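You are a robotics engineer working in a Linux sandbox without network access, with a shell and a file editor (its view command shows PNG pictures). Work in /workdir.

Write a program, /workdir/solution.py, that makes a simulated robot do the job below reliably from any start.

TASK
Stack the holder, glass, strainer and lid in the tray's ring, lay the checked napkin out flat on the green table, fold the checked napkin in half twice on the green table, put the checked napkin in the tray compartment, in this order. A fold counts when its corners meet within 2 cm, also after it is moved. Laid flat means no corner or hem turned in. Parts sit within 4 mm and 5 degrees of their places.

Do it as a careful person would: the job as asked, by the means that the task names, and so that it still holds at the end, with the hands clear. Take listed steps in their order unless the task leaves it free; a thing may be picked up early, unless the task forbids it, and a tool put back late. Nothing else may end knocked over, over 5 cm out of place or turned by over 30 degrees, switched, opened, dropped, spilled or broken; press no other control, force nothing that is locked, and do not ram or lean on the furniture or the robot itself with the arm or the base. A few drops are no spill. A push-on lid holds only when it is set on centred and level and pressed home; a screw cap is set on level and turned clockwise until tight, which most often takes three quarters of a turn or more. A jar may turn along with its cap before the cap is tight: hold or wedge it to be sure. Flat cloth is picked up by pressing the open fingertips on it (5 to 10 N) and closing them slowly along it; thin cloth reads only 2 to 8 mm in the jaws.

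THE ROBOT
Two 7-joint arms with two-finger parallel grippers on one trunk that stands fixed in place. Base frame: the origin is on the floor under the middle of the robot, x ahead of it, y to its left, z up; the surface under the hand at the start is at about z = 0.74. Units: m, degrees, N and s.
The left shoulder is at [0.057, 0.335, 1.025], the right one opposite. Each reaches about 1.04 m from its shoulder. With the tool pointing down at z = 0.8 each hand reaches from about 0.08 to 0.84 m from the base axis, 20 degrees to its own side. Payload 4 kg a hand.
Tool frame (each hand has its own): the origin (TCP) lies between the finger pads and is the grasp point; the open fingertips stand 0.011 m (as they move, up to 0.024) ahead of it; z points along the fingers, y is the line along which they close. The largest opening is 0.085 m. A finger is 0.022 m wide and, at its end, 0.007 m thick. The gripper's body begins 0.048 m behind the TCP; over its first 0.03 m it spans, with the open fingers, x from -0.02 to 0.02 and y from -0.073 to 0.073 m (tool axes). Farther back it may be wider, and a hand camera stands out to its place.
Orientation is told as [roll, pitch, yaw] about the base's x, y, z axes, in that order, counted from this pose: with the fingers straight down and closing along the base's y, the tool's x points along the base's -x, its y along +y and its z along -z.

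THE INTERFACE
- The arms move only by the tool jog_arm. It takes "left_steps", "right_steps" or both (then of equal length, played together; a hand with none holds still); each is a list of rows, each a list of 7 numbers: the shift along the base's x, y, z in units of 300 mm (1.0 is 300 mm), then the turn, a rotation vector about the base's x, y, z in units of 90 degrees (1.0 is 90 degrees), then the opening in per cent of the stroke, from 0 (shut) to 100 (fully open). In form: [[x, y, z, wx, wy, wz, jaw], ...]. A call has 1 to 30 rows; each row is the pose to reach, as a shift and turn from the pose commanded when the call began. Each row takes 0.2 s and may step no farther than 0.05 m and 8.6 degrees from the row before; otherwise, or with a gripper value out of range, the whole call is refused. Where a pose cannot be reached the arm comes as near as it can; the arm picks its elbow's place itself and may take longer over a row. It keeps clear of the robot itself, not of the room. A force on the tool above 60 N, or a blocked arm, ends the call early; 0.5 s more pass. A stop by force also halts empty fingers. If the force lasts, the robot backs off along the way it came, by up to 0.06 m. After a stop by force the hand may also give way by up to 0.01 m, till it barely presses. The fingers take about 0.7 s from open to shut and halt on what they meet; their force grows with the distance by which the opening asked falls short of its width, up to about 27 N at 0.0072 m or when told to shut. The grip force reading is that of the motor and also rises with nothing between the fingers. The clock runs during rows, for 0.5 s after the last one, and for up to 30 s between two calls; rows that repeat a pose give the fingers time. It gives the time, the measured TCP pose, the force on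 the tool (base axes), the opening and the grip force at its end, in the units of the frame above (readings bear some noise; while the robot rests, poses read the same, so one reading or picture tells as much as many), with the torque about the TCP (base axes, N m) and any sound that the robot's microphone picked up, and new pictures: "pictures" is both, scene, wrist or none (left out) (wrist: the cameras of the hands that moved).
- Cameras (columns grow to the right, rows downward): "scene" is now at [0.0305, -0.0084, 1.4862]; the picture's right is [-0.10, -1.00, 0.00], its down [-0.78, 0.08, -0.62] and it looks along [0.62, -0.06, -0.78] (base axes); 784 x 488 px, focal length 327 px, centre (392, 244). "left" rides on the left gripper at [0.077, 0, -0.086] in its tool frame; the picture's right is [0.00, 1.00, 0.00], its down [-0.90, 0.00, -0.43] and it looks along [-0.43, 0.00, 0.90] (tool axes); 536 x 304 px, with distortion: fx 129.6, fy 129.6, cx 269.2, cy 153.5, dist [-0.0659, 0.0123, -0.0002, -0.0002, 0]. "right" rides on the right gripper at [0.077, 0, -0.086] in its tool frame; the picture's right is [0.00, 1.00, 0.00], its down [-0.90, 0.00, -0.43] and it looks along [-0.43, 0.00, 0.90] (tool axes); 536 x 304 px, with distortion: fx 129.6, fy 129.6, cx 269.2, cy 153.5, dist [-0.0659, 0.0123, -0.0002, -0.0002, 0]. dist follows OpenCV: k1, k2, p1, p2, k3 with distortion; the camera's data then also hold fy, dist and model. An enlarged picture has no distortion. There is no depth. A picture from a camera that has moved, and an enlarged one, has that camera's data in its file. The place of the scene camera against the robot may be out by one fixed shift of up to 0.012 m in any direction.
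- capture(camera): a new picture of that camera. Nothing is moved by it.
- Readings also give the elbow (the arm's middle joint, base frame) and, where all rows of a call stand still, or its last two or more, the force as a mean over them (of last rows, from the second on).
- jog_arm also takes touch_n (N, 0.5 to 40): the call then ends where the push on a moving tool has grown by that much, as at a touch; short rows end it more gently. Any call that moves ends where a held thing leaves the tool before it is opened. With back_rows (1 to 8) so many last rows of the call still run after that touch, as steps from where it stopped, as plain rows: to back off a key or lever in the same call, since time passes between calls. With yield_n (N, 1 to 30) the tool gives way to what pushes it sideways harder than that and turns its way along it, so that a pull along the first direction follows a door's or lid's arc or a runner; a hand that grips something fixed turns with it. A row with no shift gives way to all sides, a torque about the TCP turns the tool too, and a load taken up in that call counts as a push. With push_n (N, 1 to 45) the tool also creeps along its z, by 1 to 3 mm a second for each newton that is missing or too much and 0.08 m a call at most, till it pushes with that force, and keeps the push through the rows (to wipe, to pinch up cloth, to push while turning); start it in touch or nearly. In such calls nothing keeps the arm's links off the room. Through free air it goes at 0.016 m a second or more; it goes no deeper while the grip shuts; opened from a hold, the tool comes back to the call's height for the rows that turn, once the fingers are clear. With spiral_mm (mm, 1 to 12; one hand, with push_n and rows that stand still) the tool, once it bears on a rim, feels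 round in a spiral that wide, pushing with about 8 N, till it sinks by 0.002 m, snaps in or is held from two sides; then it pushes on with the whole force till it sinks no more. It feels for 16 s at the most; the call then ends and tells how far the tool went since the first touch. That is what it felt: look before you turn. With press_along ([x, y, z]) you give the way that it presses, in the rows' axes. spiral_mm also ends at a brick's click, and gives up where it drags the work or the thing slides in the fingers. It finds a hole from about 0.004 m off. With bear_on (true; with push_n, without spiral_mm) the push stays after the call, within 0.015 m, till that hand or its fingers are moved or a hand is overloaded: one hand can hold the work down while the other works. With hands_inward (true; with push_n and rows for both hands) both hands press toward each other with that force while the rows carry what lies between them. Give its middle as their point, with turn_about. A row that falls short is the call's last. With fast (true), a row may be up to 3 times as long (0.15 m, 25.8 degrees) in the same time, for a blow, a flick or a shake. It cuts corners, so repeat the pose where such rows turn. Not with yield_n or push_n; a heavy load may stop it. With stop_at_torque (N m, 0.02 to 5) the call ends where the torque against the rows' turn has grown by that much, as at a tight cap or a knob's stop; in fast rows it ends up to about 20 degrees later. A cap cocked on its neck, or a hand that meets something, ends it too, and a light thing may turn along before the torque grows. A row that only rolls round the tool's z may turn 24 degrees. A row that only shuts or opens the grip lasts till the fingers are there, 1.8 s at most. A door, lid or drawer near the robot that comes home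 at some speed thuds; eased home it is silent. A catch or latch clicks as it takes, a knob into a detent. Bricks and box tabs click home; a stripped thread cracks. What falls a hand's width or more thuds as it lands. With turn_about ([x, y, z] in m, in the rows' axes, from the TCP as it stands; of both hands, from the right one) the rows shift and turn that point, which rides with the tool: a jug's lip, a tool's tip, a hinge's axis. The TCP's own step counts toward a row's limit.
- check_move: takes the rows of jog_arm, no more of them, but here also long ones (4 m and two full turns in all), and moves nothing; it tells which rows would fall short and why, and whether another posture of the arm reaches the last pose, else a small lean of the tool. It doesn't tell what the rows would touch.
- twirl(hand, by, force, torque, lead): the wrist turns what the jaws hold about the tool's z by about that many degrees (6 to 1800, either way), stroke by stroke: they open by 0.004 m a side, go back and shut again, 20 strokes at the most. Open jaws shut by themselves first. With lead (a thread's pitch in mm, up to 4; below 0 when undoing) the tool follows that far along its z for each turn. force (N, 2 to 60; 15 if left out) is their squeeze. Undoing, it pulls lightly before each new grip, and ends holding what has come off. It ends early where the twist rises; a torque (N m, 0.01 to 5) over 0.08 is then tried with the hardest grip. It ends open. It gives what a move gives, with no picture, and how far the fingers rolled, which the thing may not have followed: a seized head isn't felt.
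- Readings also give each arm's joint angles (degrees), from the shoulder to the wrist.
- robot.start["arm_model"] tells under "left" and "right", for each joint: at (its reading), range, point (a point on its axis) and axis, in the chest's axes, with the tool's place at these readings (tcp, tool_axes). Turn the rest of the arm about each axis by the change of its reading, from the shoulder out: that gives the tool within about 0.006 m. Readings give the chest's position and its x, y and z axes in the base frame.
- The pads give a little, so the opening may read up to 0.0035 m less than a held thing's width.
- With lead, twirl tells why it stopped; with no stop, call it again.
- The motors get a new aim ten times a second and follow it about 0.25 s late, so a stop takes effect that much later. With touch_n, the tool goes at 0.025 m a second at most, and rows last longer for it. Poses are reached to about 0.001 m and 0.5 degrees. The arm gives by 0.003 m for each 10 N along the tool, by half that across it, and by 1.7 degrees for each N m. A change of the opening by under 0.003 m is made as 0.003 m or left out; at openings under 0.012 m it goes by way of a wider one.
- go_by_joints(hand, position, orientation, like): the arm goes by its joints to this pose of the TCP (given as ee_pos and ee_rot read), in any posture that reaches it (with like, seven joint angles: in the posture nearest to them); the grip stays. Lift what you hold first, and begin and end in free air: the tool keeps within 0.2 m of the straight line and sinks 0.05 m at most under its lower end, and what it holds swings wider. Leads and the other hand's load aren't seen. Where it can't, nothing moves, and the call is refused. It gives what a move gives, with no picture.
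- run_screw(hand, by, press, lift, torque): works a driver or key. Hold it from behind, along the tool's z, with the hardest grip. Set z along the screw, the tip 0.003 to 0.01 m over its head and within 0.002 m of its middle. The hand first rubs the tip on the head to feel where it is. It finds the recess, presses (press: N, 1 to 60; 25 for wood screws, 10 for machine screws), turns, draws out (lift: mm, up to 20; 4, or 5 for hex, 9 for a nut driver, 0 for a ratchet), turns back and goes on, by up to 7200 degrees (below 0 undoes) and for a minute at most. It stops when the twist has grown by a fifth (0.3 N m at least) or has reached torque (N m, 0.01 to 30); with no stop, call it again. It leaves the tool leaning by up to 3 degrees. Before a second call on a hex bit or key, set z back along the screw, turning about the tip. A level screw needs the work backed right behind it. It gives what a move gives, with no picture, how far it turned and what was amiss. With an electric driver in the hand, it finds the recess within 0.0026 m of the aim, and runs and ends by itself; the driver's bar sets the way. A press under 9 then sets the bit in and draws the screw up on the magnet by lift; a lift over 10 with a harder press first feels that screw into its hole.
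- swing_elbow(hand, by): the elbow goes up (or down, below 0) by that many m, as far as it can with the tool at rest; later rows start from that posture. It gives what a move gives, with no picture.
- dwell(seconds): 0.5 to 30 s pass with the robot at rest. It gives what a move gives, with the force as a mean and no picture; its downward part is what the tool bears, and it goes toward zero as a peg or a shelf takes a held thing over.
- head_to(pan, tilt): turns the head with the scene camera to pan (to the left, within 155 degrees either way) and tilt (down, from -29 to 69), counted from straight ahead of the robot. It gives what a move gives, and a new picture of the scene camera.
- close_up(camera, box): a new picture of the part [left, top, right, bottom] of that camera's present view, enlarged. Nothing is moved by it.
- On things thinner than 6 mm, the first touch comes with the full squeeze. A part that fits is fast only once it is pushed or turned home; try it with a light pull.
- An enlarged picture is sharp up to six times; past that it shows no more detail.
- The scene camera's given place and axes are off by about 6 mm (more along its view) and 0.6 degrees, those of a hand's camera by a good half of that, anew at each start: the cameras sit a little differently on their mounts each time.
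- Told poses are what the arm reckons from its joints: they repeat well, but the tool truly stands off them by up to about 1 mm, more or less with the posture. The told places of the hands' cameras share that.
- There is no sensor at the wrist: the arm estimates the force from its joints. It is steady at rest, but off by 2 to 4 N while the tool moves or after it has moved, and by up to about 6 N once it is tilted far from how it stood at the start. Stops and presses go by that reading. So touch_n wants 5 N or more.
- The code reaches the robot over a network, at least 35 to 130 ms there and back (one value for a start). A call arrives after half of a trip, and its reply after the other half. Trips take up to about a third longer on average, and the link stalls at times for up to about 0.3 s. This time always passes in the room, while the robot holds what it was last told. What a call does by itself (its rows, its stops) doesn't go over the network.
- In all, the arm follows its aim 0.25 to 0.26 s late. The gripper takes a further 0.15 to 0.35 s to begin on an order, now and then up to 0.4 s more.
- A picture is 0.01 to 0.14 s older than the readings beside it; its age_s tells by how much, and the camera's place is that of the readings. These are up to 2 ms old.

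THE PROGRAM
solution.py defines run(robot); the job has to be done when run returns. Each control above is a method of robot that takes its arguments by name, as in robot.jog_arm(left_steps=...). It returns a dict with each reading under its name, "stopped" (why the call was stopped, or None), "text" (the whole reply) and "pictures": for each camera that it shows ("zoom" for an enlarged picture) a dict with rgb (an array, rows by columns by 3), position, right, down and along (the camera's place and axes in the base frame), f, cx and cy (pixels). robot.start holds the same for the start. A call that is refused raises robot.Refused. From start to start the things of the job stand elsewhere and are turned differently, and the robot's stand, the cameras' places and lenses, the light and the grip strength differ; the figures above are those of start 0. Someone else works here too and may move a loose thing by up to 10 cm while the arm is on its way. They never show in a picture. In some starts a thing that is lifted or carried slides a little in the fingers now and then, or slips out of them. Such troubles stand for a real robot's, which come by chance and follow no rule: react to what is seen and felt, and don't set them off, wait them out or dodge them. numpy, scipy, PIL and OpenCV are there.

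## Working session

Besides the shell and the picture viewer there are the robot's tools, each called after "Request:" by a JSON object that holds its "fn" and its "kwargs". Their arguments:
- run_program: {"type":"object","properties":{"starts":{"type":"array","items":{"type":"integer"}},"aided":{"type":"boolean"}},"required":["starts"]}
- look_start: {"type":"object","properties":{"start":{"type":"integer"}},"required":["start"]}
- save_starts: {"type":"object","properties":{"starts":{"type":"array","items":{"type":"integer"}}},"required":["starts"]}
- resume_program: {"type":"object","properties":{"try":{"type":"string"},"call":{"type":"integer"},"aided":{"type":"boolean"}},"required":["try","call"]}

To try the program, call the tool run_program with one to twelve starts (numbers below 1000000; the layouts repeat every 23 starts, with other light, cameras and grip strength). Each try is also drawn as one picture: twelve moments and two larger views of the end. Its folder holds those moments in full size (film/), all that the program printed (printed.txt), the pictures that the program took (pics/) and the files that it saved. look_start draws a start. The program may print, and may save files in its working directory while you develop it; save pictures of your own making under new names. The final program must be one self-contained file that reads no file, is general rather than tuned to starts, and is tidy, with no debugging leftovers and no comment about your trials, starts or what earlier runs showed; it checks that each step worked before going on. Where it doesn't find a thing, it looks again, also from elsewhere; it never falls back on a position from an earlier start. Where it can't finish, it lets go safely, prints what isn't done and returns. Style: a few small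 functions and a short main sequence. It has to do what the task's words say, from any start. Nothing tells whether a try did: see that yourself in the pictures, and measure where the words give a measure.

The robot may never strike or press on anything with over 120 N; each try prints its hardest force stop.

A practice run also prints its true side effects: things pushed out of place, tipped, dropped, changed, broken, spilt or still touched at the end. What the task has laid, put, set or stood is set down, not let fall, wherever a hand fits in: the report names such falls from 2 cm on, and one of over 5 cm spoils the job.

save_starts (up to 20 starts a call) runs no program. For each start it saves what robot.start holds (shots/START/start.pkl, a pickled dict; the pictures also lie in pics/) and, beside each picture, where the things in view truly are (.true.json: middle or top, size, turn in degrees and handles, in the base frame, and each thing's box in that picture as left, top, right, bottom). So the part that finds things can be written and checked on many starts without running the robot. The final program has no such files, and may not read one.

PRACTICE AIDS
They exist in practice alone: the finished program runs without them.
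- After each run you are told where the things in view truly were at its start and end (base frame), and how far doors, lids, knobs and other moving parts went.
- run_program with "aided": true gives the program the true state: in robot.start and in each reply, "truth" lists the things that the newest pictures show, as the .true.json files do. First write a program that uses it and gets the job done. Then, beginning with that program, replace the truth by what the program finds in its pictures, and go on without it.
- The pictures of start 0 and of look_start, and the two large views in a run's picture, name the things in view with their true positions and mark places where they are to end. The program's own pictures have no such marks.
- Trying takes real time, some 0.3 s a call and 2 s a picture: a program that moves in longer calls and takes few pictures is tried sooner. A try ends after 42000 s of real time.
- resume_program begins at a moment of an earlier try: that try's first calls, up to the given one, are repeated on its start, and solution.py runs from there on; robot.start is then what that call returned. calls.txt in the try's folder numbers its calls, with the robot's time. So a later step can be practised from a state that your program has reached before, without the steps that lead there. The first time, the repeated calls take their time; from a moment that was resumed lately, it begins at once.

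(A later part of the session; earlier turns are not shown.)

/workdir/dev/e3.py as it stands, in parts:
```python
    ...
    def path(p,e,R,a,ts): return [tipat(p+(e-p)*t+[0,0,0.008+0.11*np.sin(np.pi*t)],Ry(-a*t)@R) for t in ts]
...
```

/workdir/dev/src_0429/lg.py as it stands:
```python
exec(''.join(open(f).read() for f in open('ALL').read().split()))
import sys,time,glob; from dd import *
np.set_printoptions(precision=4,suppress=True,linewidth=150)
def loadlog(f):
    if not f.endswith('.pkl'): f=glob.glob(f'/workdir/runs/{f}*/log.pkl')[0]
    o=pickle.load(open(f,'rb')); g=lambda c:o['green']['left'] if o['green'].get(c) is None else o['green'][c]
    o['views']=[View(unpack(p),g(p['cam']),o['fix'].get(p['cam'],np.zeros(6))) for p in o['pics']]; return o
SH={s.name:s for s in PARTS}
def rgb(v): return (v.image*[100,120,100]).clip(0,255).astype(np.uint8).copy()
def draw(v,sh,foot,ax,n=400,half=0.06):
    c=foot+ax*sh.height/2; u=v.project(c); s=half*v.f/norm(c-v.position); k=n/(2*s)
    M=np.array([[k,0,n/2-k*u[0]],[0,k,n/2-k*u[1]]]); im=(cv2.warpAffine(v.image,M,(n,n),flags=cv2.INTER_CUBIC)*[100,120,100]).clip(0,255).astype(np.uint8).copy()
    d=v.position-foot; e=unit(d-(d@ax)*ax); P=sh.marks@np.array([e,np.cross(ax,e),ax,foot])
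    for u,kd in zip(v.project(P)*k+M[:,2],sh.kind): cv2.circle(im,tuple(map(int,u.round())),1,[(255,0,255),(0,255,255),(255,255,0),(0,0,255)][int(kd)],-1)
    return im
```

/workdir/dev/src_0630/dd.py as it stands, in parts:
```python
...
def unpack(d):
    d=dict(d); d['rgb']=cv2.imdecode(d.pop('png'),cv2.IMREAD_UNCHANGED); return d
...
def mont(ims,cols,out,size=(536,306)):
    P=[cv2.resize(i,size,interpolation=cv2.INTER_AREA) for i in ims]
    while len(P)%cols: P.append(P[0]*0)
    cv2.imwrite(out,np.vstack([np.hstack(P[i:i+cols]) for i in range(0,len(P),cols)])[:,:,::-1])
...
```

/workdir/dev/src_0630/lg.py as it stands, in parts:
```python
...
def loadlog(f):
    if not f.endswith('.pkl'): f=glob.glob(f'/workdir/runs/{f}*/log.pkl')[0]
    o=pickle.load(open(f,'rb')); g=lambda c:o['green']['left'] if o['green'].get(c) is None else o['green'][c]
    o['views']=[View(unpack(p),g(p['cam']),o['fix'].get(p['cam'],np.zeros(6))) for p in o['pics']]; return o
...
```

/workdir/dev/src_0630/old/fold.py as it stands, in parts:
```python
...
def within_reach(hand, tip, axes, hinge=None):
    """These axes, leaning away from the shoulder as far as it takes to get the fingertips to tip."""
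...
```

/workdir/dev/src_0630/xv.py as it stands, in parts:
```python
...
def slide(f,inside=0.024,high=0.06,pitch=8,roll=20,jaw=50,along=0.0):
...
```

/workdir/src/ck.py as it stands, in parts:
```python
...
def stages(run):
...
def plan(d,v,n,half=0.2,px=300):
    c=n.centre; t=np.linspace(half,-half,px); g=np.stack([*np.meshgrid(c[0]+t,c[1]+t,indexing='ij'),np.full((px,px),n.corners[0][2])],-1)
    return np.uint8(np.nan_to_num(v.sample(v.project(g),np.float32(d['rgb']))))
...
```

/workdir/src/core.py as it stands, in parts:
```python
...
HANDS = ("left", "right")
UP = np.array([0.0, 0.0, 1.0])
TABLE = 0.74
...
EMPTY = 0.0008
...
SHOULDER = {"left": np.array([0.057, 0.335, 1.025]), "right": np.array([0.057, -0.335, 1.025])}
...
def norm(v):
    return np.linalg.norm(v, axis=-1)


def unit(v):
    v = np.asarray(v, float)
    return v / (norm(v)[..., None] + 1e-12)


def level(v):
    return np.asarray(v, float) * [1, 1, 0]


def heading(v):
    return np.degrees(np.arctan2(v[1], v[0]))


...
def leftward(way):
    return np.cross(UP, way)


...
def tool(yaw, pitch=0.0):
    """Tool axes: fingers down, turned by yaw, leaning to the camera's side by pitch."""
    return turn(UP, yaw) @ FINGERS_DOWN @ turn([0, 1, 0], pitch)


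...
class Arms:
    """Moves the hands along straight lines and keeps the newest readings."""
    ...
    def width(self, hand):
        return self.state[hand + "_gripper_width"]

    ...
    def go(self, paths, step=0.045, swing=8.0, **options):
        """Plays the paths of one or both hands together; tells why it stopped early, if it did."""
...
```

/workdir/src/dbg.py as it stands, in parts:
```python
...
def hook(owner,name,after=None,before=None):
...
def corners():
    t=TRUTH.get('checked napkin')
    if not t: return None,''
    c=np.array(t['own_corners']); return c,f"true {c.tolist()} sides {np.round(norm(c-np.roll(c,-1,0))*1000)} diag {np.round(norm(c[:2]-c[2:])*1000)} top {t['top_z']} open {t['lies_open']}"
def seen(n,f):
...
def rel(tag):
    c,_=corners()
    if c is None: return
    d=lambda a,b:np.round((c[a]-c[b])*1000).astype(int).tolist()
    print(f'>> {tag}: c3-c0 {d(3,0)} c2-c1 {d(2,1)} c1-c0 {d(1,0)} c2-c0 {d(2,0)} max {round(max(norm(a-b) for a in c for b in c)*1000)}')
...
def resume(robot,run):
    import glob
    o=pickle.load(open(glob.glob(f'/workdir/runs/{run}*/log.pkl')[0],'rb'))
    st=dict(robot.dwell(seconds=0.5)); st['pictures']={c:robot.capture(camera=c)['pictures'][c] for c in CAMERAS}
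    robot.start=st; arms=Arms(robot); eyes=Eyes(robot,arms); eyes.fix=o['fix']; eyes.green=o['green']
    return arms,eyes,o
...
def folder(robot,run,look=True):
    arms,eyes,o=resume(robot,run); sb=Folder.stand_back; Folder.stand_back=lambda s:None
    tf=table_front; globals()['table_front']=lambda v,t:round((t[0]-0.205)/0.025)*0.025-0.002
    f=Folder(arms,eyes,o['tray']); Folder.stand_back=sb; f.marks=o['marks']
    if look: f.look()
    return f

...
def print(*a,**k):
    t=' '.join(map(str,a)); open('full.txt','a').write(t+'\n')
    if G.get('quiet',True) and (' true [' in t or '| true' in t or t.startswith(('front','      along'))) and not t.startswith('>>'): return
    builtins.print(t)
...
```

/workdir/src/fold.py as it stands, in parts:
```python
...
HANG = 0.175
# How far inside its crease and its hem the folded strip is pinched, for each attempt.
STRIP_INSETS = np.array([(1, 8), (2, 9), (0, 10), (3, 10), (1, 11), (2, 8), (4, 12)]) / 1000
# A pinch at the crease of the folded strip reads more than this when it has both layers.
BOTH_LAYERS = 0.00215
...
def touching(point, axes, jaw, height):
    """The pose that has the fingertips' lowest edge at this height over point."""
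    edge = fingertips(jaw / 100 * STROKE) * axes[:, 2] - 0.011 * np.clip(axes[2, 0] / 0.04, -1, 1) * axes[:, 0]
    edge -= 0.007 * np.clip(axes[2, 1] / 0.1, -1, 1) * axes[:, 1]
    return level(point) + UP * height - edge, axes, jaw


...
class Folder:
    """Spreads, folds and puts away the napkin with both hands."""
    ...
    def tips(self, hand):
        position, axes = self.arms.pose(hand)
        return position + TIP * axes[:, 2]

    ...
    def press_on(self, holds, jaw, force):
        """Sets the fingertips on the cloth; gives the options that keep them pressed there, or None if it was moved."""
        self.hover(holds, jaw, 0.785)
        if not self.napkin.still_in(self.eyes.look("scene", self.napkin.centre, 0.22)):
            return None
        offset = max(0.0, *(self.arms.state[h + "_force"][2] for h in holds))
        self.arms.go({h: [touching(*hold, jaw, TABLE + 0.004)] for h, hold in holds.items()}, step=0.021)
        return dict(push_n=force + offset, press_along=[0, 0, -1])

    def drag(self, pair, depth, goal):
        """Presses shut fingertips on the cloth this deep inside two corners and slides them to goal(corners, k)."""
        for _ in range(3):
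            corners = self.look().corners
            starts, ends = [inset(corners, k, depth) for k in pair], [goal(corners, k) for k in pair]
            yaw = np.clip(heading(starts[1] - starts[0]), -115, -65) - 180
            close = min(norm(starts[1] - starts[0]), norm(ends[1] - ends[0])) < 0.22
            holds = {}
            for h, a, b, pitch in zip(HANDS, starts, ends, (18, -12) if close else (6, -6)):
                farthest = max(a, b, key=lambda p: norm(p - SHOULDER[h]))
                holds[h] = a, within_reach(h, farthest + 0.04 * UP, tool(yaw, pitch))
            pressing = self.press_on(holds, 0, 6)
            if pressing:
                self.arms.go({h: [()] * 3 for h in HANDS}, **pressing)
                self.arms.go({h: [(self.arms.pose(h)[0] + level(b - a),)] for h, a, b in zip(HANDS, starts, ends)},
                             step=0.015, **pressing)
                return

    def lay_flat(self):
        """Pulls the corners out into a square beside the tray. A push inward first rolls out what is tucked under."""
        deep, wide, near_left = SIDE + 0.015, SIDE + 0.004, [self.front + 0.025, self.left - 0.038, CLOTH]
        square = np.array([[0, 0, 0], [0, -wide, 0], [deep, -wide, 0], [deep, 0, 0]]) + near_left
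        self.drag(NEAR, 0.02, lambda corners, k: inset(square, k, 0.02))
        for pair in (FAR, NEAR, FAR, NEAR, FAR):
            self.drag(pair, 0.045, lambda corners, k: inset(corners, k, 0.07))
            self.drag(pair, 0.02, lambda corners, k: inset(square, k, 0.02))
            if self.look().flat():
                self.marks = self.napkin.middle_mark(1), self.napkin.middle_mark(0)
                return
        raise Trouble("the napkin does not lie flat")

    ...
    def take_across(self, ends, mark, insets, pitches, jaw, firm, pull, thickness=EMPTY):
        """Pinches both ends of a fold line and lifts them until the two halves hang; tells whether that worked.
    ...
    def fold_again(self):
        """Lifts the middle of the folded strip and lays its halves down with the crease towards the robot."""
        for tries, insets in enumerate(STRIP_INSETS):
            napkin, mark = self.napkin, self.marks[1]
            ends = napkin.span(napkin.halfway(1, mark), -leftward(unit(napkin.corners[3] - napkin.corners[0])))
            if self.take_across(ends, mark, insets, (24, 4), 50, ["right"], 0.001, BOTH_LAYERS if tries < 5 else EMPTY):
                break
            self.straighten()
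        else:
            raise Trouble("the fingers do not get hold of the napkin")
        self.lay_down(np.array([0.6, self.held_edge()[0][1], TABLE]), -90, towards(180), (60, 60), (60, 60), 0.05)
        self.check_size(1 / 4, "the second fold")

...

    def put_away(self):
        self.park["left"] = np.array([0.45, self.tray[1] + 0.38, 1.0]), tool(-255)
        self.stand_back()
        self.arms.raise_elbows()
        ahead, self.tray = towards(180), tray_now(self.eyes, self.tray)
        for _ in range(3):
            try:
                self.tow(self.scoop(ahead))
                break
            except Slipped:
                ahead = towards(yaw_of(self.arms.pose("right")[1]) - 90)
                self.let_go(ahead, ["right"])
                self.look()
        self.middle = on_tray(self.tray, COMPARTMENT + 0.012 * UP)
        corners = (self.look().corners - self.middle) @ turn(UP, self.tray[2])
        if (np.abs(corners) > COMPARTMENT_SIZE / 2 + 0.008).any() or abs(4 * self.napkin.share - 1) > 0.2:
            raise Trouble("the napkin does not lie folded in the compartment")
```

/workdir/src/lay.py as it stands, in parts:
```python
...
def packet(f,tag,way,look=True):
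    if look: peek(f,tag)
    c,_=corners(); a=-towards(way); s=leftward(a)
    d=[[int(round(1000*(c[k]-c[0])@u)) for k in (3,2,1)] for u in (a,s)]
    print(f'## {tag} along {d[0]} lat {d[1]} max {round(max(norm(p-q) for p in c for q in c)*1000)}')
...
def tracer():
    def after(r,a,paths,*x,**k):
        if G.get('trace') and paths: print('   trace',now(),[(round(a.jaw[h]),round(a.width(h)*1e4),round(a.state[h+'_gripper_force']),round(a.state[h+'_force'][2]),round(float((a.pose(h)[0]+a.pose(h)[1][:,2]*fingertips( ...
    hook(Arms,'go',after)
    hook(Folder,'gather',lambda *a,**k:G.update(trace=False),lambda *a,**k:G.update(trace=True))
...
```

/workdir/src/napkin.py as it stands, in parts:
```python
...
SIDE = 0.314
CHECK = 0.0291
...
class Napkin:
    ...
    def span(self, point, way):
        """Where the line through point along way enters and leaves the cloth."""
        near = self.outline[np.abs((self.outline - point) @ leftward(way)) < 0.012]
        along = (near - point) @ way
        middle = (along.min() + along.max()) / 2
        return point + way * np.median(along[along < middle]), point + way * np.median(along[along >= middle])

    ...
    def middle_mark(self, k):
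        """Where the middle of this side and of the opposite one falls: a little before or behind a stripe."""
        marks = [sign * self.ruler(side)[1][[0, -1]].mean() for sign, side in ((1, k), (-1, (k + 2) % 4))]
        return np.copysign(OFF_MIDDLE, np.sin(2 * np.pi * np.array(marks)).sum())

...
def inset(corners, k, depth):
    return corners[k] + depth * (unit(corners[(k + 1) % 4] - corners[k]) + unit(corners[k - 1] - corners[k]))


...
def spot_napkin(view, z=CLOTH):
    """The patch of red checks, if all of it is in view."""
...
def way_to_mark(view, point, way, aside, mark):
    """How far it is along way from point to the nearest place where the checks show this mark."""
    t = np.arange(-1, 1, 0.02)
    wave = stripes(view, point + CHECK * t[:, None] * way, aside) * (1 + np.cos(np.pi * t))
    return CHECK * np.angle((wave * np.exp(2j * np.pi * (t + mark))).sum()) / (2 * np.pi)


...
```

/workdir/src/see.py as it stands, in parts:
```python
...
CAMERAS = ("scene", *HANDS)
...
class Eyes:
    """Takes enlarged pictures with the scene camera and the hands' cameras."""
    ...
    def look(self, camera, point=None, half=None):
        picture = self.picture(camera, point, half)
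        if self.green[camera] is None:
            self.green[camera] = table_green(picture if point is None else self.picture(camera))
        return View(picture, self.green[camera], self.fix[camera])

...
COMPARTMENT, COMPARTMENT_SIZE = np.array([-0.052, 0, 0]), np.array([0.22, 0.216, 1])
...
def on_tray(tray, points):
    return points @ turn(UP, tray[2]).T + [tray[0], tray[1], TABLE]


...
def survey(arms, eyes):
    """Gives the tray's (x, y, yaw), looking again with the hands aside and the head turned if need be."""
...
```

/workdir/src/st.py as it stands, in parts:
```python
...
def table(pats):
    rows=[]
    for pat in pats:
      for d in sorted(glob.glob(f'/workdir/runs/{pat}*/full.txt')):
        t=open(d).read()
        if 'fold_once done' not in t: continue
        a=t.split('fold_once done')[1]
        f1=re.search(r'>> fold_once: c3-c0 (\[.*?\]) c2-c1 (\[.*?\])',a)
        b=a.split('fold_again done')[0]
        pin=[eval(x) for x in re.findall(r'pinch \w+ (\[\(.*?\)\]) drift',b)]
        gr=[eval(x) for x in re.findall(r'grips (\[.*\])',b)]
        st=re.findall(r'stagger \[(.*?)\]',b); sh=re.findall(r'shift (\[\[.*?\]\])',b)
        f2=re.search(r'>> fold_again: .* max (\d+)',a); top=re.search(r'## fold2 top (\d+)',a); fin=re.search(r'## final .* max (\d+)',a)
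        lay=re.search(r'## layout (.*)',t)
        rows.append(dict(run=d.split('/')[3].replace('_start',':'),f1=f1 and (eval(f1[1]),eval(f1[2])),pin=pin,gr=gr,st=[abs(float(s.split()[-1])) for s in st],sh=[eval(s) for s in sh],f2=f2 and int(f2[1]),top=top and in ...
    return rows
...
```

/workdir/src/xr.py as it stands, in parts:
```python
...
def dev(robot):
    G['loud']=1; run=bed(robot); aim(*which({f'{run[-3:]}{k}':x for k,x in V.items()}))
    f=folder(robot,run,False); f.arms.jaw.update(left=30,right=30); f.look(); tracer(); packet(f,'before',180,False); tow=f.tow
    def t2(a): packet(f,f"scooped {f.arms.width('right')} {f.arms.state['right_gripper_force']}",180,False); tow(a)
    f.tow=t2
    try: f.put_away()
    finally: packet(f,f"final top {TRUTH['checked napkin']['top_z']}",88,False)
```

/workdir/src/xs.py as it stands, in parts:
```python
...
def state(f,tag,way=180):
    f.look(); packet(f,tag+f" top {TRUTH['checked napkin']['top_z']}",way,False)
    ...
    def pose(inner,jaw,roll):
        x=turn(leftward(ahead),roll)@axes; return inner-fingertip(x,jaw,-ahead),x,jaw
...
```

```bash
cd /workdir/src; cat sheet.py | head -40; cat > sf.py <<'E'
"""Top-ply shortfall measured in the last scene picture, against truth where there is one."""
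from sheet import *
import re,json,os
def shortfall(n,mark,D=0.05):
    ahead=unit(n.corners[0]+n.corners[3]-n.corners[1]-n.corners[2])
    hem=n.span(n.centre-0.03*(-leftward(ahead)),ahead)[0]
    return 0.011+way_to_mark(n.view,hem+D*ahead,ahead,-leftward(ahead),mark+(D-0.011-SIDE/2)/CHECK),ahead,hem
for pat in sys.argv[1:]:
  for d in sorted(glob.glob(f'/workdir/runs/{pat}*')):
    r=d.split('/')[-1]
    if os.path.exists(d+'/log.pkl'):
        o=loadlog(r); k=[i for i,p in enumerate(o['pics']) if p['cam']=='scene' and spot_napkin(o['views'][i],TABLE+0.012)][-1]
        if k<len(o['pics'])-4: continue
        n=spot_napkin(o['views'][k],TABLE+0.012); t=o['pics'][k]['truth'].get('checked napkin')
        if not t or n.centre[1]<-0.1: continue
        c=np.array(t['own_corners']); s,a,h=shortfall(n,o['marks'][1])
        print(r,np.round(o['marks'],2),'seen %.0f'%(s*1000),'true',np.round((c[1]-c[[0,3,2]])@a*1000),'top',round(t['top_z']*1000-740),'gap',round(max(norm(p-q) for p in c for q in c)*1000))
    else:
        import ck; st=ck.stages(d); f=st['flat'][2]; m=f.middle_mark(1),f.middle_mark(0); n=spot_napkin(st['end'][1],TABLE+0.012)
        print(r,np.round(m,2),'seen %.0f'%(shortfall(n,m[1])[0]*1000))
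E
python3 sf.py 102 114 11[5-9] 120 121 103
```

```text
exec(open('lg.py').read())
def sheet(runs,t0=0,t1=1e9,cols=3,size=(520,325),crop=0.12,cams=CAMERAS):
    ims=[]
    for r in runs:
        P=loadlog(r)['pics']; last=None
        for p in P:
            if t0<p['t']<t1 and p['cam'] in cams and (p['cam'],p['t'])!=last:
                im=unpack(p)['rgb']; h,w=im.shape[:2]; last=p['cam'],p['t']
                if p['cam']=='scene': im=im[int(h*crop):int(h*(1-crop)),int(w*crop):int(w*(1-crop))]
                im=cv2.resize(im,size,interpolation=cv2.INTER_AREA); cv2.putText(im,f"{r} {p['t']}",(5,18),0,0.6,(255,255,255),2); ims.append(im)
    mont(ims,cols,'/tmp/a.png',size); print(len(ims))
def shots(r,ts,crop=0.1,size=(480,400)):
    o=loadlog(r); out=[]
    for p in o['pics']:
        if any(abs(p['t']-t)<0.35 for t in ts):
            im=unpack(p)['rgb']; h,w=im.shape[:2]; im=cv2.resize(im[int(h*crop):int(h*(1-crop)),int(w*crop):int(w*(1-crop))],size,interpolation=cv2.INTER_AREA); cv2.putText(im,f"{r} {p['cam']} {p['t']}",(5,18),0,0.6,(255,255,255),2); out.append(im)
    return out
102_start368 [-0.19 -0.19] seen 11 true [-1. -1. -6.] top 22 gap 8
102_start372 [-0.19 -0.19] seen 7 true [6. 8. 5.] top 34 gap 18
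102_start373 [-0.19 -0.19] seen 4 true [-9. -7. -5.] top 21 gap 13
102_start374 [-0.19 -0.19] seen 6 true [ 8. 12. 18.] top 31 gap 22
102_start378 [-0.19 -0.19] seen 11 true [-3. -2. -5.] top 24 gap 8
102_start379 [-0.19 -0.19] seen 4 true [-6. -7. -1.] top 21 gap 13
102_start384 [-0.19 -0.19] seen 7 true [-5. -4. -4.] top 20 gap 10
102_start385 [-0.19 -0.19] seen 7 true [-3. -2. -2.] top 22 gap 13
102_start387 [-0.19 -0.19] seen -0 true [5. 9. 9.] top 25 gap 14
102_start388 [-0.19 -0.19] seen 7 true [-3. -2. -3.] top 20 gap 8
102_start389 [-0.19 -0.19] seen 5 true [ 0. -1. -4.] top 21 gap 9
102_start390 [-0.19 -0.19] seen 10 true [15. 17. 17.] top 28 gap 18
114_start403 [-0.19 -0.19] seen 19 true [-6. -5. -3.] top 23 gap 14
114_start404 [-0.19 -0.19] seen 19 true [-7. -5. -4.] top 22 gap 14
114_start405 [-0.19 -0.19] seen 25 true [6. 8. 5.] top 26 gap 12
114_start406 [-0.19 -0.19] seen 18 true [-8. -6. -4.] top 21 gap 17
114_start407 [-0.19 -0.19] seen 19 true [-5. -4. -5.] top 22 gap 8
114_start408 [-0.19 -0.19] seen 3 true [13. 14. 14.] top 28 gap 19
114_start409 [-0.19 -0.19] seen 19 true [-6. -4. -2.] top 21 gap 13
114_start410 [-0.19 -0.19] seen 18 true [-2. -1. -2.] top 22 gap 14
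114_start411 [-0.19 -0.19] seen 2 true [13. 12. 11.] top 27 gap 17
114_start412 [-0.19 -0.19] seen -1 true [8. 8. 9.] top 24 gap 13
114_start413 [-0.19 -0.19] seen 18 true [-5. -1. -4.] top 21 gap 6
114_start414 [-0.19 -0.19] seen 18 true [-2. -2. -6.] top 24 gap 9
115_start411 [-0.19 -0.19] seen 1 true [18. 18. 14.] top 32 gap 20
116_start411 [-0.19 -0.19] seen 7 true [22. 19. 18.] top 31 gap 22
118_start412 [-0.19 -0.19] seen -1 true [10. 11.  9.] top 23 gap 13
119_start412 [-0.19 -0.19] seen -0 true [ 9. 11.  9.] top 26 gap 12
120_start412 [-0.19 -0.19] seen 20 true [ 0.  1. -1.] top 23 gap 8
121_start426 [-0.19 -0.19] seen 18
121_start427 [-0.19 -0.19] seen 17
121_start428 [-0.19 -0.19] seen 18
121_start429 [-0.19 -0.19] seen 19
121_start430 [-0.19 -0.19] seen 17
121_start431 [-0.19 -0.19] seen -3
121_start432 [-0.19 -0.19] seen 10
121_start433 [-0.19 -0.19] seen 16
121_start434 [-0.19 -0.19] seen 18
121_start435 [-0.19 -0.19] seen 6
121_start436 [-0.19 -0.19] seen 19
121_start437 [-0.19 -0.19] seen 18
103_start391 [-0.19 -0.19] seen 18
103_start392 [-0.19 -0.19] seen 18
103_start393 [-0.19 -0.19] seen 19
103_start394 [-0.19 -0.19] seen 17
103_start395 [-0.19 -0.19] seen -2
103_start396 [-0.19 -0.19] seen 18
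103_start397 [-0.19 -0.19] seen 16
103_start398 [-0.19 -0.19] seen 18
103_start399 [-0.19 -0.19] seen 19
103_start400 [-0.19 -0.19] seen 18
103_start401 [-0.19 -0.19] seen 17
103_start402 [-0.19 -0.19] seen 18
```

```bash
cd /workdir/src; cp fold.py old/fold_121.py; cp napkin.py old/napkin_121.py; grep -n "COMPARTMENT\|TRAY_SIZE\|def on_tray" -A0 see.py; sed -n '/^def on_tray/,/^$/p' see.py; python3 - <<'E'
s=open('fold.py').read()
def rep(a,b):
    global s
    assert s.count(a)==1,a
    s=s.replace(a,b)
rep('''# How far inside its crease and its hem the folded strip is pinched, for each attempt.
STRIP_INSETS = np.array([(1, 8), (2, 9), (0, 10), (3, 10), (1, 11), (2, 8), (4, 12)]) / 1000
''','''# Attempts to pinch the folded strip: the left hand's pitch, and how many mm inside crease and hem the hands take it.
STRIP_PINCHES = ((14, -1, 8), (24, 1, 9), (14, -2, 10), (24, 3, 10), (19, 0, 11), (14, -1, 8), (24, 2, 12))
''')
rep('''        for tries, insets in enumerate(STRIP_INSETS):
''','''        for tries, (pitch, *insets) in enumerate(STRIP_PINCHES):
''')
rep('''            if self.take_across(ends, mark, insets, (24, 4), 50, ["right"], 0.001, BOTH_LAYERS if tries < 5 else EMPTY):
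''','''            thickness = BOTH_LAYERS if tries < 5 else EMPTY
            if self.take_across(ends, mark, np.divide(insets, 1000), (pitch, 4), 50, ["right"], 0.001, thickness):
''')
rep('''[touching(*hold, jaw, TABLE + 0.004)]''','''[touching(*hold, jaw, self.middle[2] + 0.003)]''')
a=s.index('    def drag(self'); b=s.index('    def lay_flat')
s=s[:a]+'''    def slide(self, starts, ends):
        """Presses both hands' shut fingertips on the cloth and slides them along; tells whether the cloth was there."""
        yaw = np.clip(heading(starts[1] - starts[0]), -115, -65) - 180
        close = min(norm(starts[1] - starts[0]), norm(ends[1] - ends[0])) < 0.22
        holds = {}
        for h, a, b, pitch in zip(HANDS, starts, ends, (18, -12) if close else (6, -6)):
            farthest = max(a, b, key=lambda p: norm(p - SHOULDER[h]))
            holds[h] = a, within_reach(h, farthest + 0.04 * UP, tool(yaw, pitch))
        pressing = self.press_on(holds, 0, 6)
        if pressing:
            self.arms.go({h: [()] * 3 for h in HANDS}, **pressing)
            self.arms.go({h: [(self.arms.pose(h)[0] + level(b - a),)] for h, a, b in zip(HANDS, starts, ends)},
                         step=0.015, **pressing)
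        return bool(pressing)

    def drag(self, pair, depth, goal):
        """Slides the points this deep inside two corners to goal(corners, k)."""
        for _ in range(3):
            corners = self.look().corners
            if self.slide([inset(corners, k, depth) for k in pair], [goal(corners, k) for k in pair]):
                return

'''+s[b:]
rep('''    def put_away(self):
''','''    def smooth(self):
        """Holds the crease down and strokes out the pleat that the fingers may have left in the top layer.

        The stripes on that layer tell how far its hem lies back from those below.
        """
        for _ in range(2):
            corners = self.look().corners
            way = unit(corners[1] + corners[2] - corners[0] - corners[3])
            crease, hem = self.napkin.span(self.napkin.centre - 0.04 * leftward(way), way)
            short = 0.011 - way_to_mark(self.napkin.view, hem - 0.05 * way, way, leftward(way), self.marks[1] + (SIDE / 2 - 0.039) / CHECK)
            if short < 0.007:
                return
            pin = crease + 0.012 * way
            self.slide((pin, hem - (short + 0.018) * way), (pin, hem - 0.014 * way))
        self.look()

    def put_away(self):
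''')
rep('''        corners = (self.look().corners - self.middle) @''','''        self.smooth()
        corners = (self.napkin.corners - self.middle) @''')
open('fold.py','w').write(s)
E
cat > xu.py <<'E'
def folder2(robot):
    st=dict(robot.dwell(seconds=0.5)); st['pictures']={c:robot.capture(camera=c)['pictures'][c] for c in CAMERAS}
    robot.start=st; arms=Arms(robot); eyes=Eyes(robot,arms); tray=survey(arms,eyes)
    globals()['table_front']=lambda v,t:round((t[0]-0.205)/0.025)*0.025-0.002
    f=Folder(arms,eyes,tray); f.marks=(-0.19,-0.19); return f
def slides():
    def after(r,f,a,b):
        if f.middle[2]>0.745:
            f.eyes.look('scene',f.middle,0.16)
            print('## slide',r,np.round(np.array([a[0],a[1],b[1]])[:,:2]*1000).tolist(),[np.round(f.tips(h)*1000).tolist() for h in HANDS],[np.round(f.arms.state[h+'_force']).tolist() for h in HANDS])
    hook(Folder,'slide',after)
    hook(Folder,'look',lambda r,f:f.middle[2]>0.745 and packet(f,f"tray top {TRUTH['checked napkin']['top_z']}",88,False))
def dev(robot):
    G['loud']=1; f=folder2(robot); slides()
    f.park['left']=np.array([0.45,f.tray[1]+0.38,1.0]),tool(-255); f.middle=on_tray(f.tray,COMPARTMENT+0.012*UP); f.smooth()
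E
cat mk.sh; ./mk.sh $(cat ALL) dbg.py lay.py xs.py xu.py
```

```text
173:TRAY_SIZE = np.array([0.336, 0.236, 0.02])
--
175:COMPARTMENT, COMPARTMENT_SIZE = np.array([-0.052, 0, 0]), np.array([0.22, 0.216, 1])
--
187:        out = (np.abs(offsets @ turn(UP, yaw)) - TRAY_SIZE / 2)[..., :2].max(-1)
--
201:        reach, half = abs(out @ TRAY_SIZE) / 2, abs(side @ TRAY_SIZE) / 2 - 0.015
202:        height = 0 if eye @ out > reach else TRAY_SIZE[2]
--
208:def on_tray(tray, points):
def on_tray(tray, points):
    return points @ turn(UP, tray[2]).T + [tray[0], tray[1], TABLE]

#!/bin/sh
cd /workdir/src; cat "$@" > ../solution.py; python3 -c "import ast;ast.parse(open('/workdir/solution.py').read())"
```

Request:
{"fn": "resume_program", "kwargs": {"try": "121_start435", "call": 205, "aided": true}}

```text
start 435: the program ran to its end; ended at 328 s after 27 calls; force stops 0; side effects: none; picture: runs/122_start435/film.png
truly, at the start (base frame, m): glass holder middle [0.717, 0.296, 0.781], turned 180.0 degrees; tea glass middle [0.615, 0.328, 0.795], turned -17.0 degrees; tea strainer middle [0.525, 0.292, 0.783], turned -93.0 degrees; strainer lid middle [0.406, 0.297, 0.763], turned 80.0 degrees; checked napkin middle [0.604, -0.194, 0.752], its own corners [[0.537, -0.077, 0.741], [0.407, -0.205, 0.741], [0.682, -0.305, 0.741], [0.802, -0.176, 0.741]], 57% lying open; green table top [0.715, 0.01, 0.74], turned -90.0 degrees; tray compartment top [0.528, 0.095, 0.746], turned -90.0 degrees; narrow board middle [0.58, 0.289, 0.746], turned -93.0 degrees; tea tray middle [0.58, 0.095, 0.75], turned -90.0 degrees
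truly, at the end (base frame, m): glass holder middle [0.678, 0.089, 0.775], turned -150.0 degrees; tea glass middle [0.689, 0.095, 0.801], turned -16.0 degrees; tea strainer middle [0.691, 0.095, 0.824], turned -94.0 degrees; strainer lid middle [0.691, 0.094, 0.863], turned -155.0 degrees; checked napkin middle [0.527, 0.108, 0.749], its own corners [[0.454, 0.032, 0.747], [0.464, 0.027, 0.753], [0.46, 0.027, 0.75], [0.449, 0.029, 0.747]], 27% lying open; green table top [0.715, 0.01, 0.74], turned -90.0 degrees; tray compartment top [0.528, 0.095, 0.746], turned -90.0 degrees; narrow board middle [0.58, 0.289, 0.746], turned -93.0 degrees
## tray top 0.772 along [3, 2, -13] lat [-5, 7, 9] max 22
## slide True [[484.0, 178.0], [490.0, 67.0], [491.0, 47.0]] [[485.0, 167.0, 751.0], [491.0, 62.0, 751.0]] [[-2.0, -1.0, 4.0], [-0.0, 3.0, 6.0]]
## tray top 0.763 along [3, 5, 5] lat [-5, 6, 10] max 16
```

```bash
cd /workdir/src; python3 - <<'E'
from sheet import *
o=loadlog('122_start435'); P=[p for p in o['pics'] if p['cam']=='scene'][-4:]
mont([unpack(p)['rgb'] for p in P],2,'/tmp/b.png',(700,436))
E
cat >> xu.py <<'E'
def dev(robot):
    G['loud']=1; f=folder2(robot); slides(); tracer(); f.look(); rel('fold_once'); print('fold_once done')
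    hook(Folder,'gather',lambda r,f,holds,*a,**k:print('## pinch',r,[(f.arms.width(h),f.arms.state[h+'_gripper_force']) for h in holds]))
    try: f.fold_again()
    finally: packet(f,f"fold2 top {round(TRUTH['checked napkin']['top_z']*1000-740)}",180,False)
    f.put_away()
E
./mk.sh $(cat ALL) dbg.py lay.py xs.py xu.py
```

```text
(no output)
```

Request:
{"fn": "resume_program", "kwargs": {"try": "121_start433", "call": 158, "aided": true}}

```text
start 433: the program ran to its end; ended at 311 s after 58 calls; force stops 0; side effects: none; picture: runs/123_start433/film.png
truly, at the start (base frame, m): glass holder middle [0.664, 0.335, 0.781], turned 131.0 degrees; tea glass middle [0.563, 0.297, 0.795], turned -87.0 degrees; tea strainer middle [0.461, 0.325, 0.783], turned -157.0 degrees; strainer lid middle [0.36, 0.316, 0.764], turned 38.0 degrees; checked napkin middle [0.518, -0.161, 0.752], its own corners [[0.428, -0.058, 0.74], [0.327, -0.21, 0.741], [0.616, -0.256, 0.741], [0.708, -0.104, 0.741]], 56% lying open; green table top [0.665, 0.01, 0.74], turned -90.0 degrees; tray compartment top [0.478, 0.095, 0.746], turned -90.0 degrees; narrow board middle [0.535, 0.295, 0.746], turned -87.0 degrees; tea tray middle [0.53, 0.095, 0.75], turned -90.0 degrees
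truly, at the end (base frame, m): glass holder middle [0.636, 0.107, 0.775], turned 108.0 degrees; tea glass middle [0.64, 0.095, 0.801], turned -71.0 degrees; tea strainer middle [0.64, 0.096, 0.824], turned -157.0 degrees; strainer lid middle [0.64, 0.095, 0.863], turned 149.0 degrees; checked napkin middle [0.48, 0.105, 0.749], its own corners [[0.405, 0.027, 0.749], [0.412, 0.03, 0.757], [0.418, 0.029, 0.754], [0.415, 0.028, 0.759]], 27% lying open; green table top [0.665, 0.01, 0.74], turned -90.0 degrees; tray compartment top [0.478, 0.095, 0.746], turned -90.0 degrees; narrow board middle [0.535, 0.295, 0.746], turned -87.0 degrees
## pinch True [(0.0037, 6.6), (0.0017, 32.9)]
## fold2 top 32 along [4, 3, 1] lat [10, 12, 2] max 15
## pinch True [(0.0065, 4.0)]
## tray top 0.762 along [-1, -2, -3] lat [10, 13, 7] max 14
```

View /tmp/b.png

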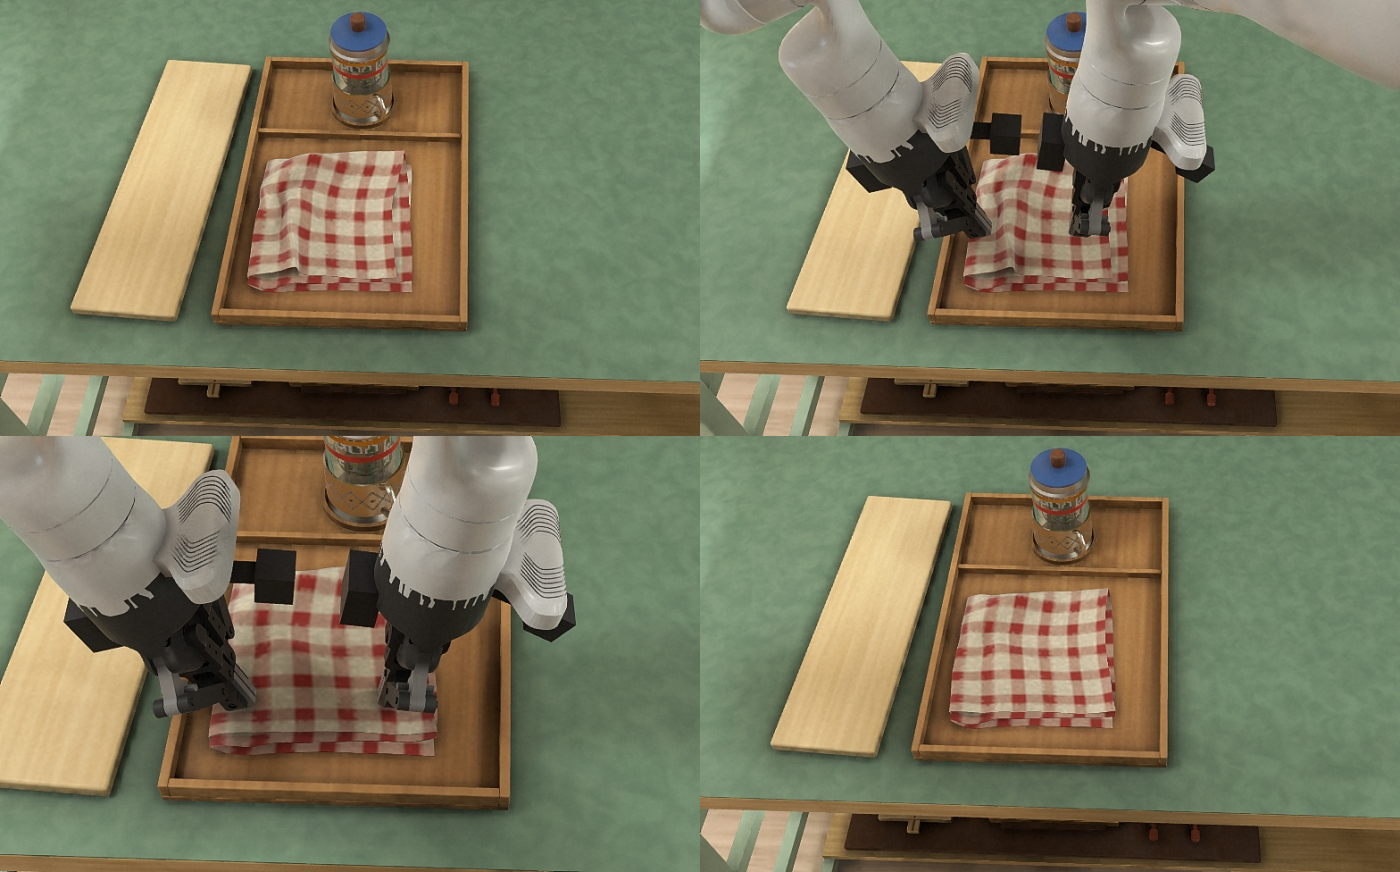

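```bash
cd /workdir/src; grep -h ">>\|stagger\|sight\|grips" ../runs/123_start433/full.txt | cut -c1-170
cat > xr.py <<'E'
def dev(robot):
    import re
    G['loud']=1; t=robot.dwell(seconds=0.5)['time_s']
    run=min(BEDS,key=lambda r:abs(float(re.search(r'([\d.]+) == fold_once done',open(f'/workdir/runs/{r}/full.txt').read())[1])+0.6-t))
    f=folder(robot,run,False); f.arms.jaw.update(left=30,right=30); slides(); tracer(); f.look(); rel('fold_once'); print('## bed',run,'fold_once done')
    hook(Folder,'gather',lambda r,f,holds,*a,**k:print('## pinch',r,[(f.arms.width(h),f.arms.state[h+'_gripper_force']) for h in holds]))
    try: f.fold_again()
    finally: packet(f,f"fold2 top {round(TRUTH['checked napkin']['top_z']*1000-740)}",180,False)
    f.put_away()
BEDS=['096_start358','094_start314','102_start373','102_start374']
E
./mk.sh $(cat ALL) dbg.py lay.py xs.py xu.py xr.py; grep -h "fold_once done" ../runs/{096_start358,094_start314,102_start373,102_start374}/full.txt
```

```text
>> fold_once: c3-c0 [18, 12, 0] c2-c1 [1, 6, -1] c1-c0 [313, -8, 2] c2-c0 [314, -2, 1] max 314
236.1 sight -0.19 shift [[-0.4, 2.2], [-3.5, 2.7]] ends [[0.4899, -0.1703], [0.4876, -0.33]]
      stagger [11. 11.]
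>> hang: c3-c0 [9, 17, 4] c2-c1 [-10, 10, -8] c1-c0 [28, 4, 3] c2-c0 [18, 14, -5] max 28
      grips [(0.0031, 5.5), (0.0017, 32.9)]
>> fold_again: c3-c0 [4, 10, 10] c2-c1 [2, 10, 0] c1-c0 [1, 2, 9] c2-c0 [3, 12, 9] max 15
>> scooped: c3-c0 [4, 10, 11] c2-c1 [4, 10, 0] c1-c0 [-1, 2, 9] c2-c0 [3, 12, 9] max 15
>> put_away: c3-c0 [10, 1, 10] c2-c1 [6, -1, -3] c1-c0 [7, 3, 8] c2-c0 [13, 2, 5] max 14
89.1 == fold_once done; real 489
86.9 == fold_once done; real 629
235.9 == fold_once done; real 1158
229.0 == fold_once done; real 1144
```

Request:
{"fn": "resume_program", "kwargs": {"try": "102_start374", "call": 160, "aided": true}}

```text
start 374: the program ran to its end; ended at 298 s after 46 calls; force stops 0; side effects: none; picture: runs/124_start374/film.png
truly, at the start (base frame, m): glass holder middle [0.777, 0.372, 0.776], turned 22.0 degrees; tea glass middle [0.672, 0.272, 0.795], turned -98.0 degrees; tea strainer middle [0.592, 0.304, 0.783], turned -90.0 degrees; strainer lid middle [0.491, 0.316, 0.766], turned 114.0 degrees; checked napkin middle [0.642, -0.208, 0.751], its own corners [[0.565, -0.07, 0.741], [0.446, -0.236, 0.741], [0.729, -0.315, 0.741], [0.837, -0.173, 0.741]], 57% lying open; green table top [0.765, 0.01, 0.74], turned -90.0 degrees; tray compartment top [0.578, 0.095, 0.746], turned -90.0 degrees; tea tray middle [0.63, 0.095, 0.75], turned -90.0 degrees; narrow board middle [0.647, 0.304, 0.746], turned -90.0 degrees
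truly, at the end (base frame, m): glass holder middle [0.749, 0.088, 0.775], turned -36.0 degrees; tea glass middle [0.738, 0.095, 0.801], turned -99.0 degrees; tea strainer middle [0.74, 0.095, 0.824], turned -94.0 degrees; strainer lid middle [0.739, 0.094, 0.863], turned 115.0 degrees; checked napkin middle [0.574, 0.107, 0.749], its own corners [[0.497, 0.029, 0.747], [0.507, 0.027, 0.751], [0.509, 0.029, 0.749], [0.495, 0.03, 0.747]], 27% lying open; green table top [0.765, 0.01, 0.74], turned -90.0 degrees; tray compartment top [0.577, 0.095, 0.746], turned -90.0 degrees; narrow board middle [0.647, 0.304, 0.746], turned -90.0 degrees
truly, parts that move: work kitchen light switch turns from 0 (shut) to 14 (open) degrees: 14 at the start, 14 to 14 on the way, 14 at the end; shoe brush drawer slides from 0 (shut) to 192 (open) mm: 0 at the start, 0 to 0 on the way, 0 at the end
## bed 102_start374 fold_once done
## pinch True [(0.0031, 7.5), (0.0017, 30.2)]
## fold2 top 14 along [-2, 2, 3] lat [-4, 9, 5] max 14
## pinch True [(0.0031, 26.8)]
## tray top 0.762 along [-1, 0, 2] lat [-2, 12, 10] max 14
```

Request:
{"fn": "resume_program", "kwargs": {"try": "102_start373", "call": 166, "aided": true}}

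```text
start 373: the program ran to its end; ended at 307 s after 49 calls; force stops 0; side effects: none; picture: runs/125_start373/film.png
truly, at the start (base frame, m): glass holder middle [0.727, 0.334, 0.781], turned -103.0 degrees; tea glass middle [0.639, 0.361, 0.795], turned -103.0 degrees; tea strainer middle [0.558, 0.38, 0.783], turned -103.0 degrees; strainer lid middle [0.485, 0.397, 0.766], turned -103.0 degrees; checked napkin middle [0.629, -0.196, 0.751], its own corners [[0.565, -0.05, 0.741], [0.432, -0.204, 0.741], [0.705, -0.308, 0.741], [0.827, -0.18, 0.741]], 57% lying open; green table top [0.715, 0.06, 0.74], turned -90.0 degrees; tray compartment top [0.528, 0.145, 0.746], turned -90.0 degrees; narrow board middle [0.611, 0.367, 0.746], turned -103.0 degrees; tea tray middle [0.58, 0.145, 0.75], turned -90.0 degrees
truly, at the end (base frame, m): glass holder middle [0.695, 0.132, 0.775], turned -71.0 degrees; tea glass middle [0.69, 0.145, 0.801], turned -103.0 degrees; tea strainer middle [0.69, 0.146, 0.824], turned -103.0 degrees; strainer lid middle [0.69, 0.146, 0.863], turned -101.0 degrees; checked napkin middle [0.523, 0.154, 0.749], its own corners [[0.447, 0.074, 0.747], [0.457, 0.071, 0.751], [0.458, 0.076, 0.749], [0.452, 0.072, 0.747]], 27% lying open; green table top [0.715, 0.06, 0.74], turned -90.0 degrees; tray compartment top [0.527, 0.145, 0.746], turned -90.0 degrees; narrow board middle [0.611, 0.367, 0.746], turned -103.0 degrees
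truly, parts that move: work kitchen light switch turns from 0 (shut) to 14 (open) degrees: 14 at the start, 14 to 14 on the way, 14 at the end
## bed 102_start373 fold_once done
## pinch True [(0.0025, 44.8), (0.0017, 44.7)]
## fold2 top 17 along [2, -2, 3] lat [5, 9, 5] max 9
## pinch True [(0.0028, 30.5)]
## tray top 0.763 along [2, -2, 3] lat [5, 11, 10] max 11
```

```bash
cd /workdir/src; python3 - <<'E'
import ck,glob,cv2,numpy as np
ims=[]
for s in (433,430,434,431):
    st=ck.stages(glob.glob(f'/workdir/runs/121_start{s}')[0])
    ims.append(np.vstack([ck.plan(*st[k],0.19,480) for k in ('flat','f1')]))
cv2.imwrite('/tmp/a.png',np.hstack(ims)[...,::-1])
E
python3 st.py 08 09 10 11 | awk '{print $1,$2,$3,$4,$5}' | python3 -c "
import sys,re,numpy as np
R=[]
for l in sys.stdin:
    v=re.findall(r'-?\d+',l)
    if len(v)==6: R.append(list(map(int,v)))
R=np.array(R); print(len(R)); g=np.maximum(np.hypot(R[:,2],R[:,3]),np.hypot(R[:,4],R[:,5])); print(np.percentile(g,[50,80,90,95,100])); print(R[g>12])"
```

```text
153
[ 6.32455532  8.06225775 10.0399005  11.09935257 17.11724277]
[[ 81 170   7  -7  13   4]
 [ 81 173  -2 -17   5   0]
 [ 82 169   1 -12   5   2]
 [ 88 209   4  -3  15  -3]
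 [ 91 278   7  -2  11   9]]
```

View /tmp/a.png

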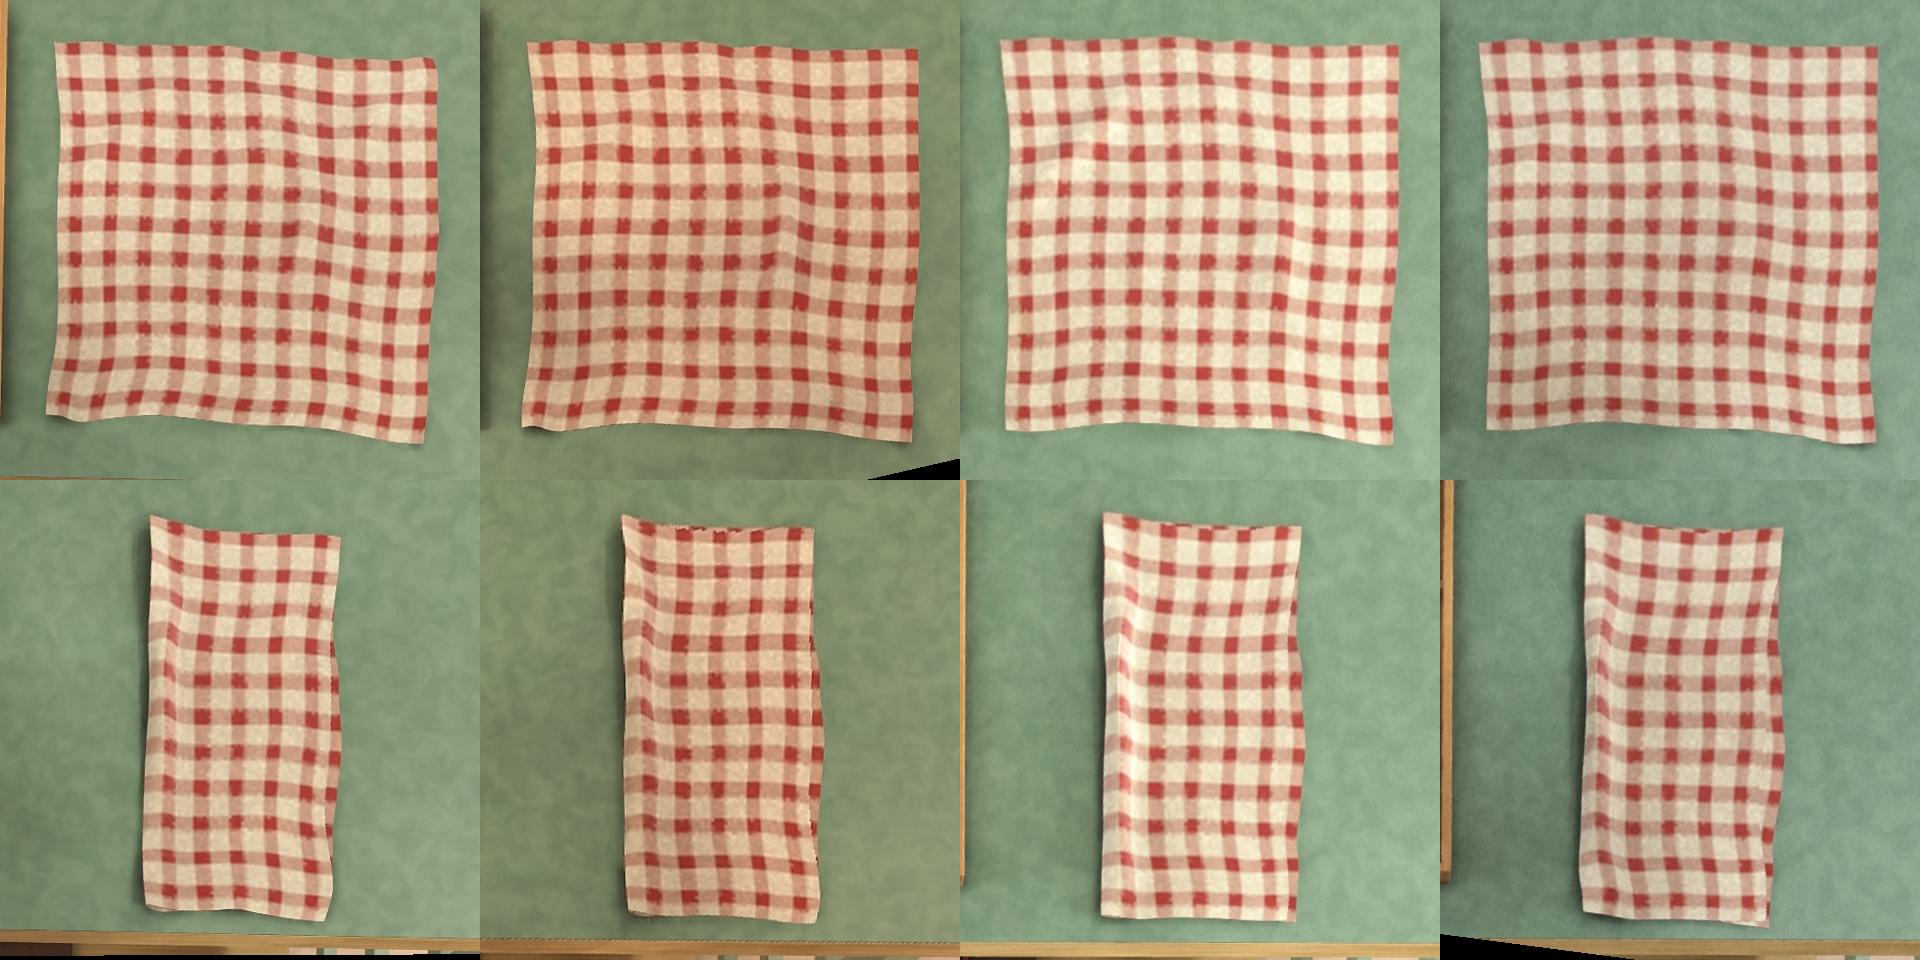

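```bash
cd /workdir/src; python3 - <<'E'
import ck,glob,cv2,numpy as np
from ck import *
ims=[]
for s in (433,430,434,431):
    st=ck.stages(glob.glob(f'/workdir/runs/121_start{s}')[0]); row=[]
    for k,c in (('flat',3),('f1',1)):
        d,v,n=st[k]; n.centre=n.corners[c]+0.02*unit(n.centre-n.corners[c]); row.append(ck.plan(d,v,n,0.06,450))
    ims.append(np.vstack(row))
cv2.imwrite('/tmp/a.png',np.hstack(ims)[...,::-1])
E
grep -h "look true" ../runs/123_start433/full.txt | head -2 | cut -c1-260
```

```text
230.8 look true [[0.331, -0.318, 0.741], [0.644, -0.326, 0.743], [0.645, -0.32, 0.742], [0.349, -0.306, 0.741]] sides [313.   6. 296.  22.] diag [314. 296.] top 0.752 open 0.51
267.4 look true [[0.727, -0.33, 0.743], [0.728, -0.328, 0.752], [0.73, -0.318, 0.752], [0.731, -0.32, 0.753]] sides [ 9. 10.  2. 15.] diag [15.  9.] top 0.772 open 0.26
```

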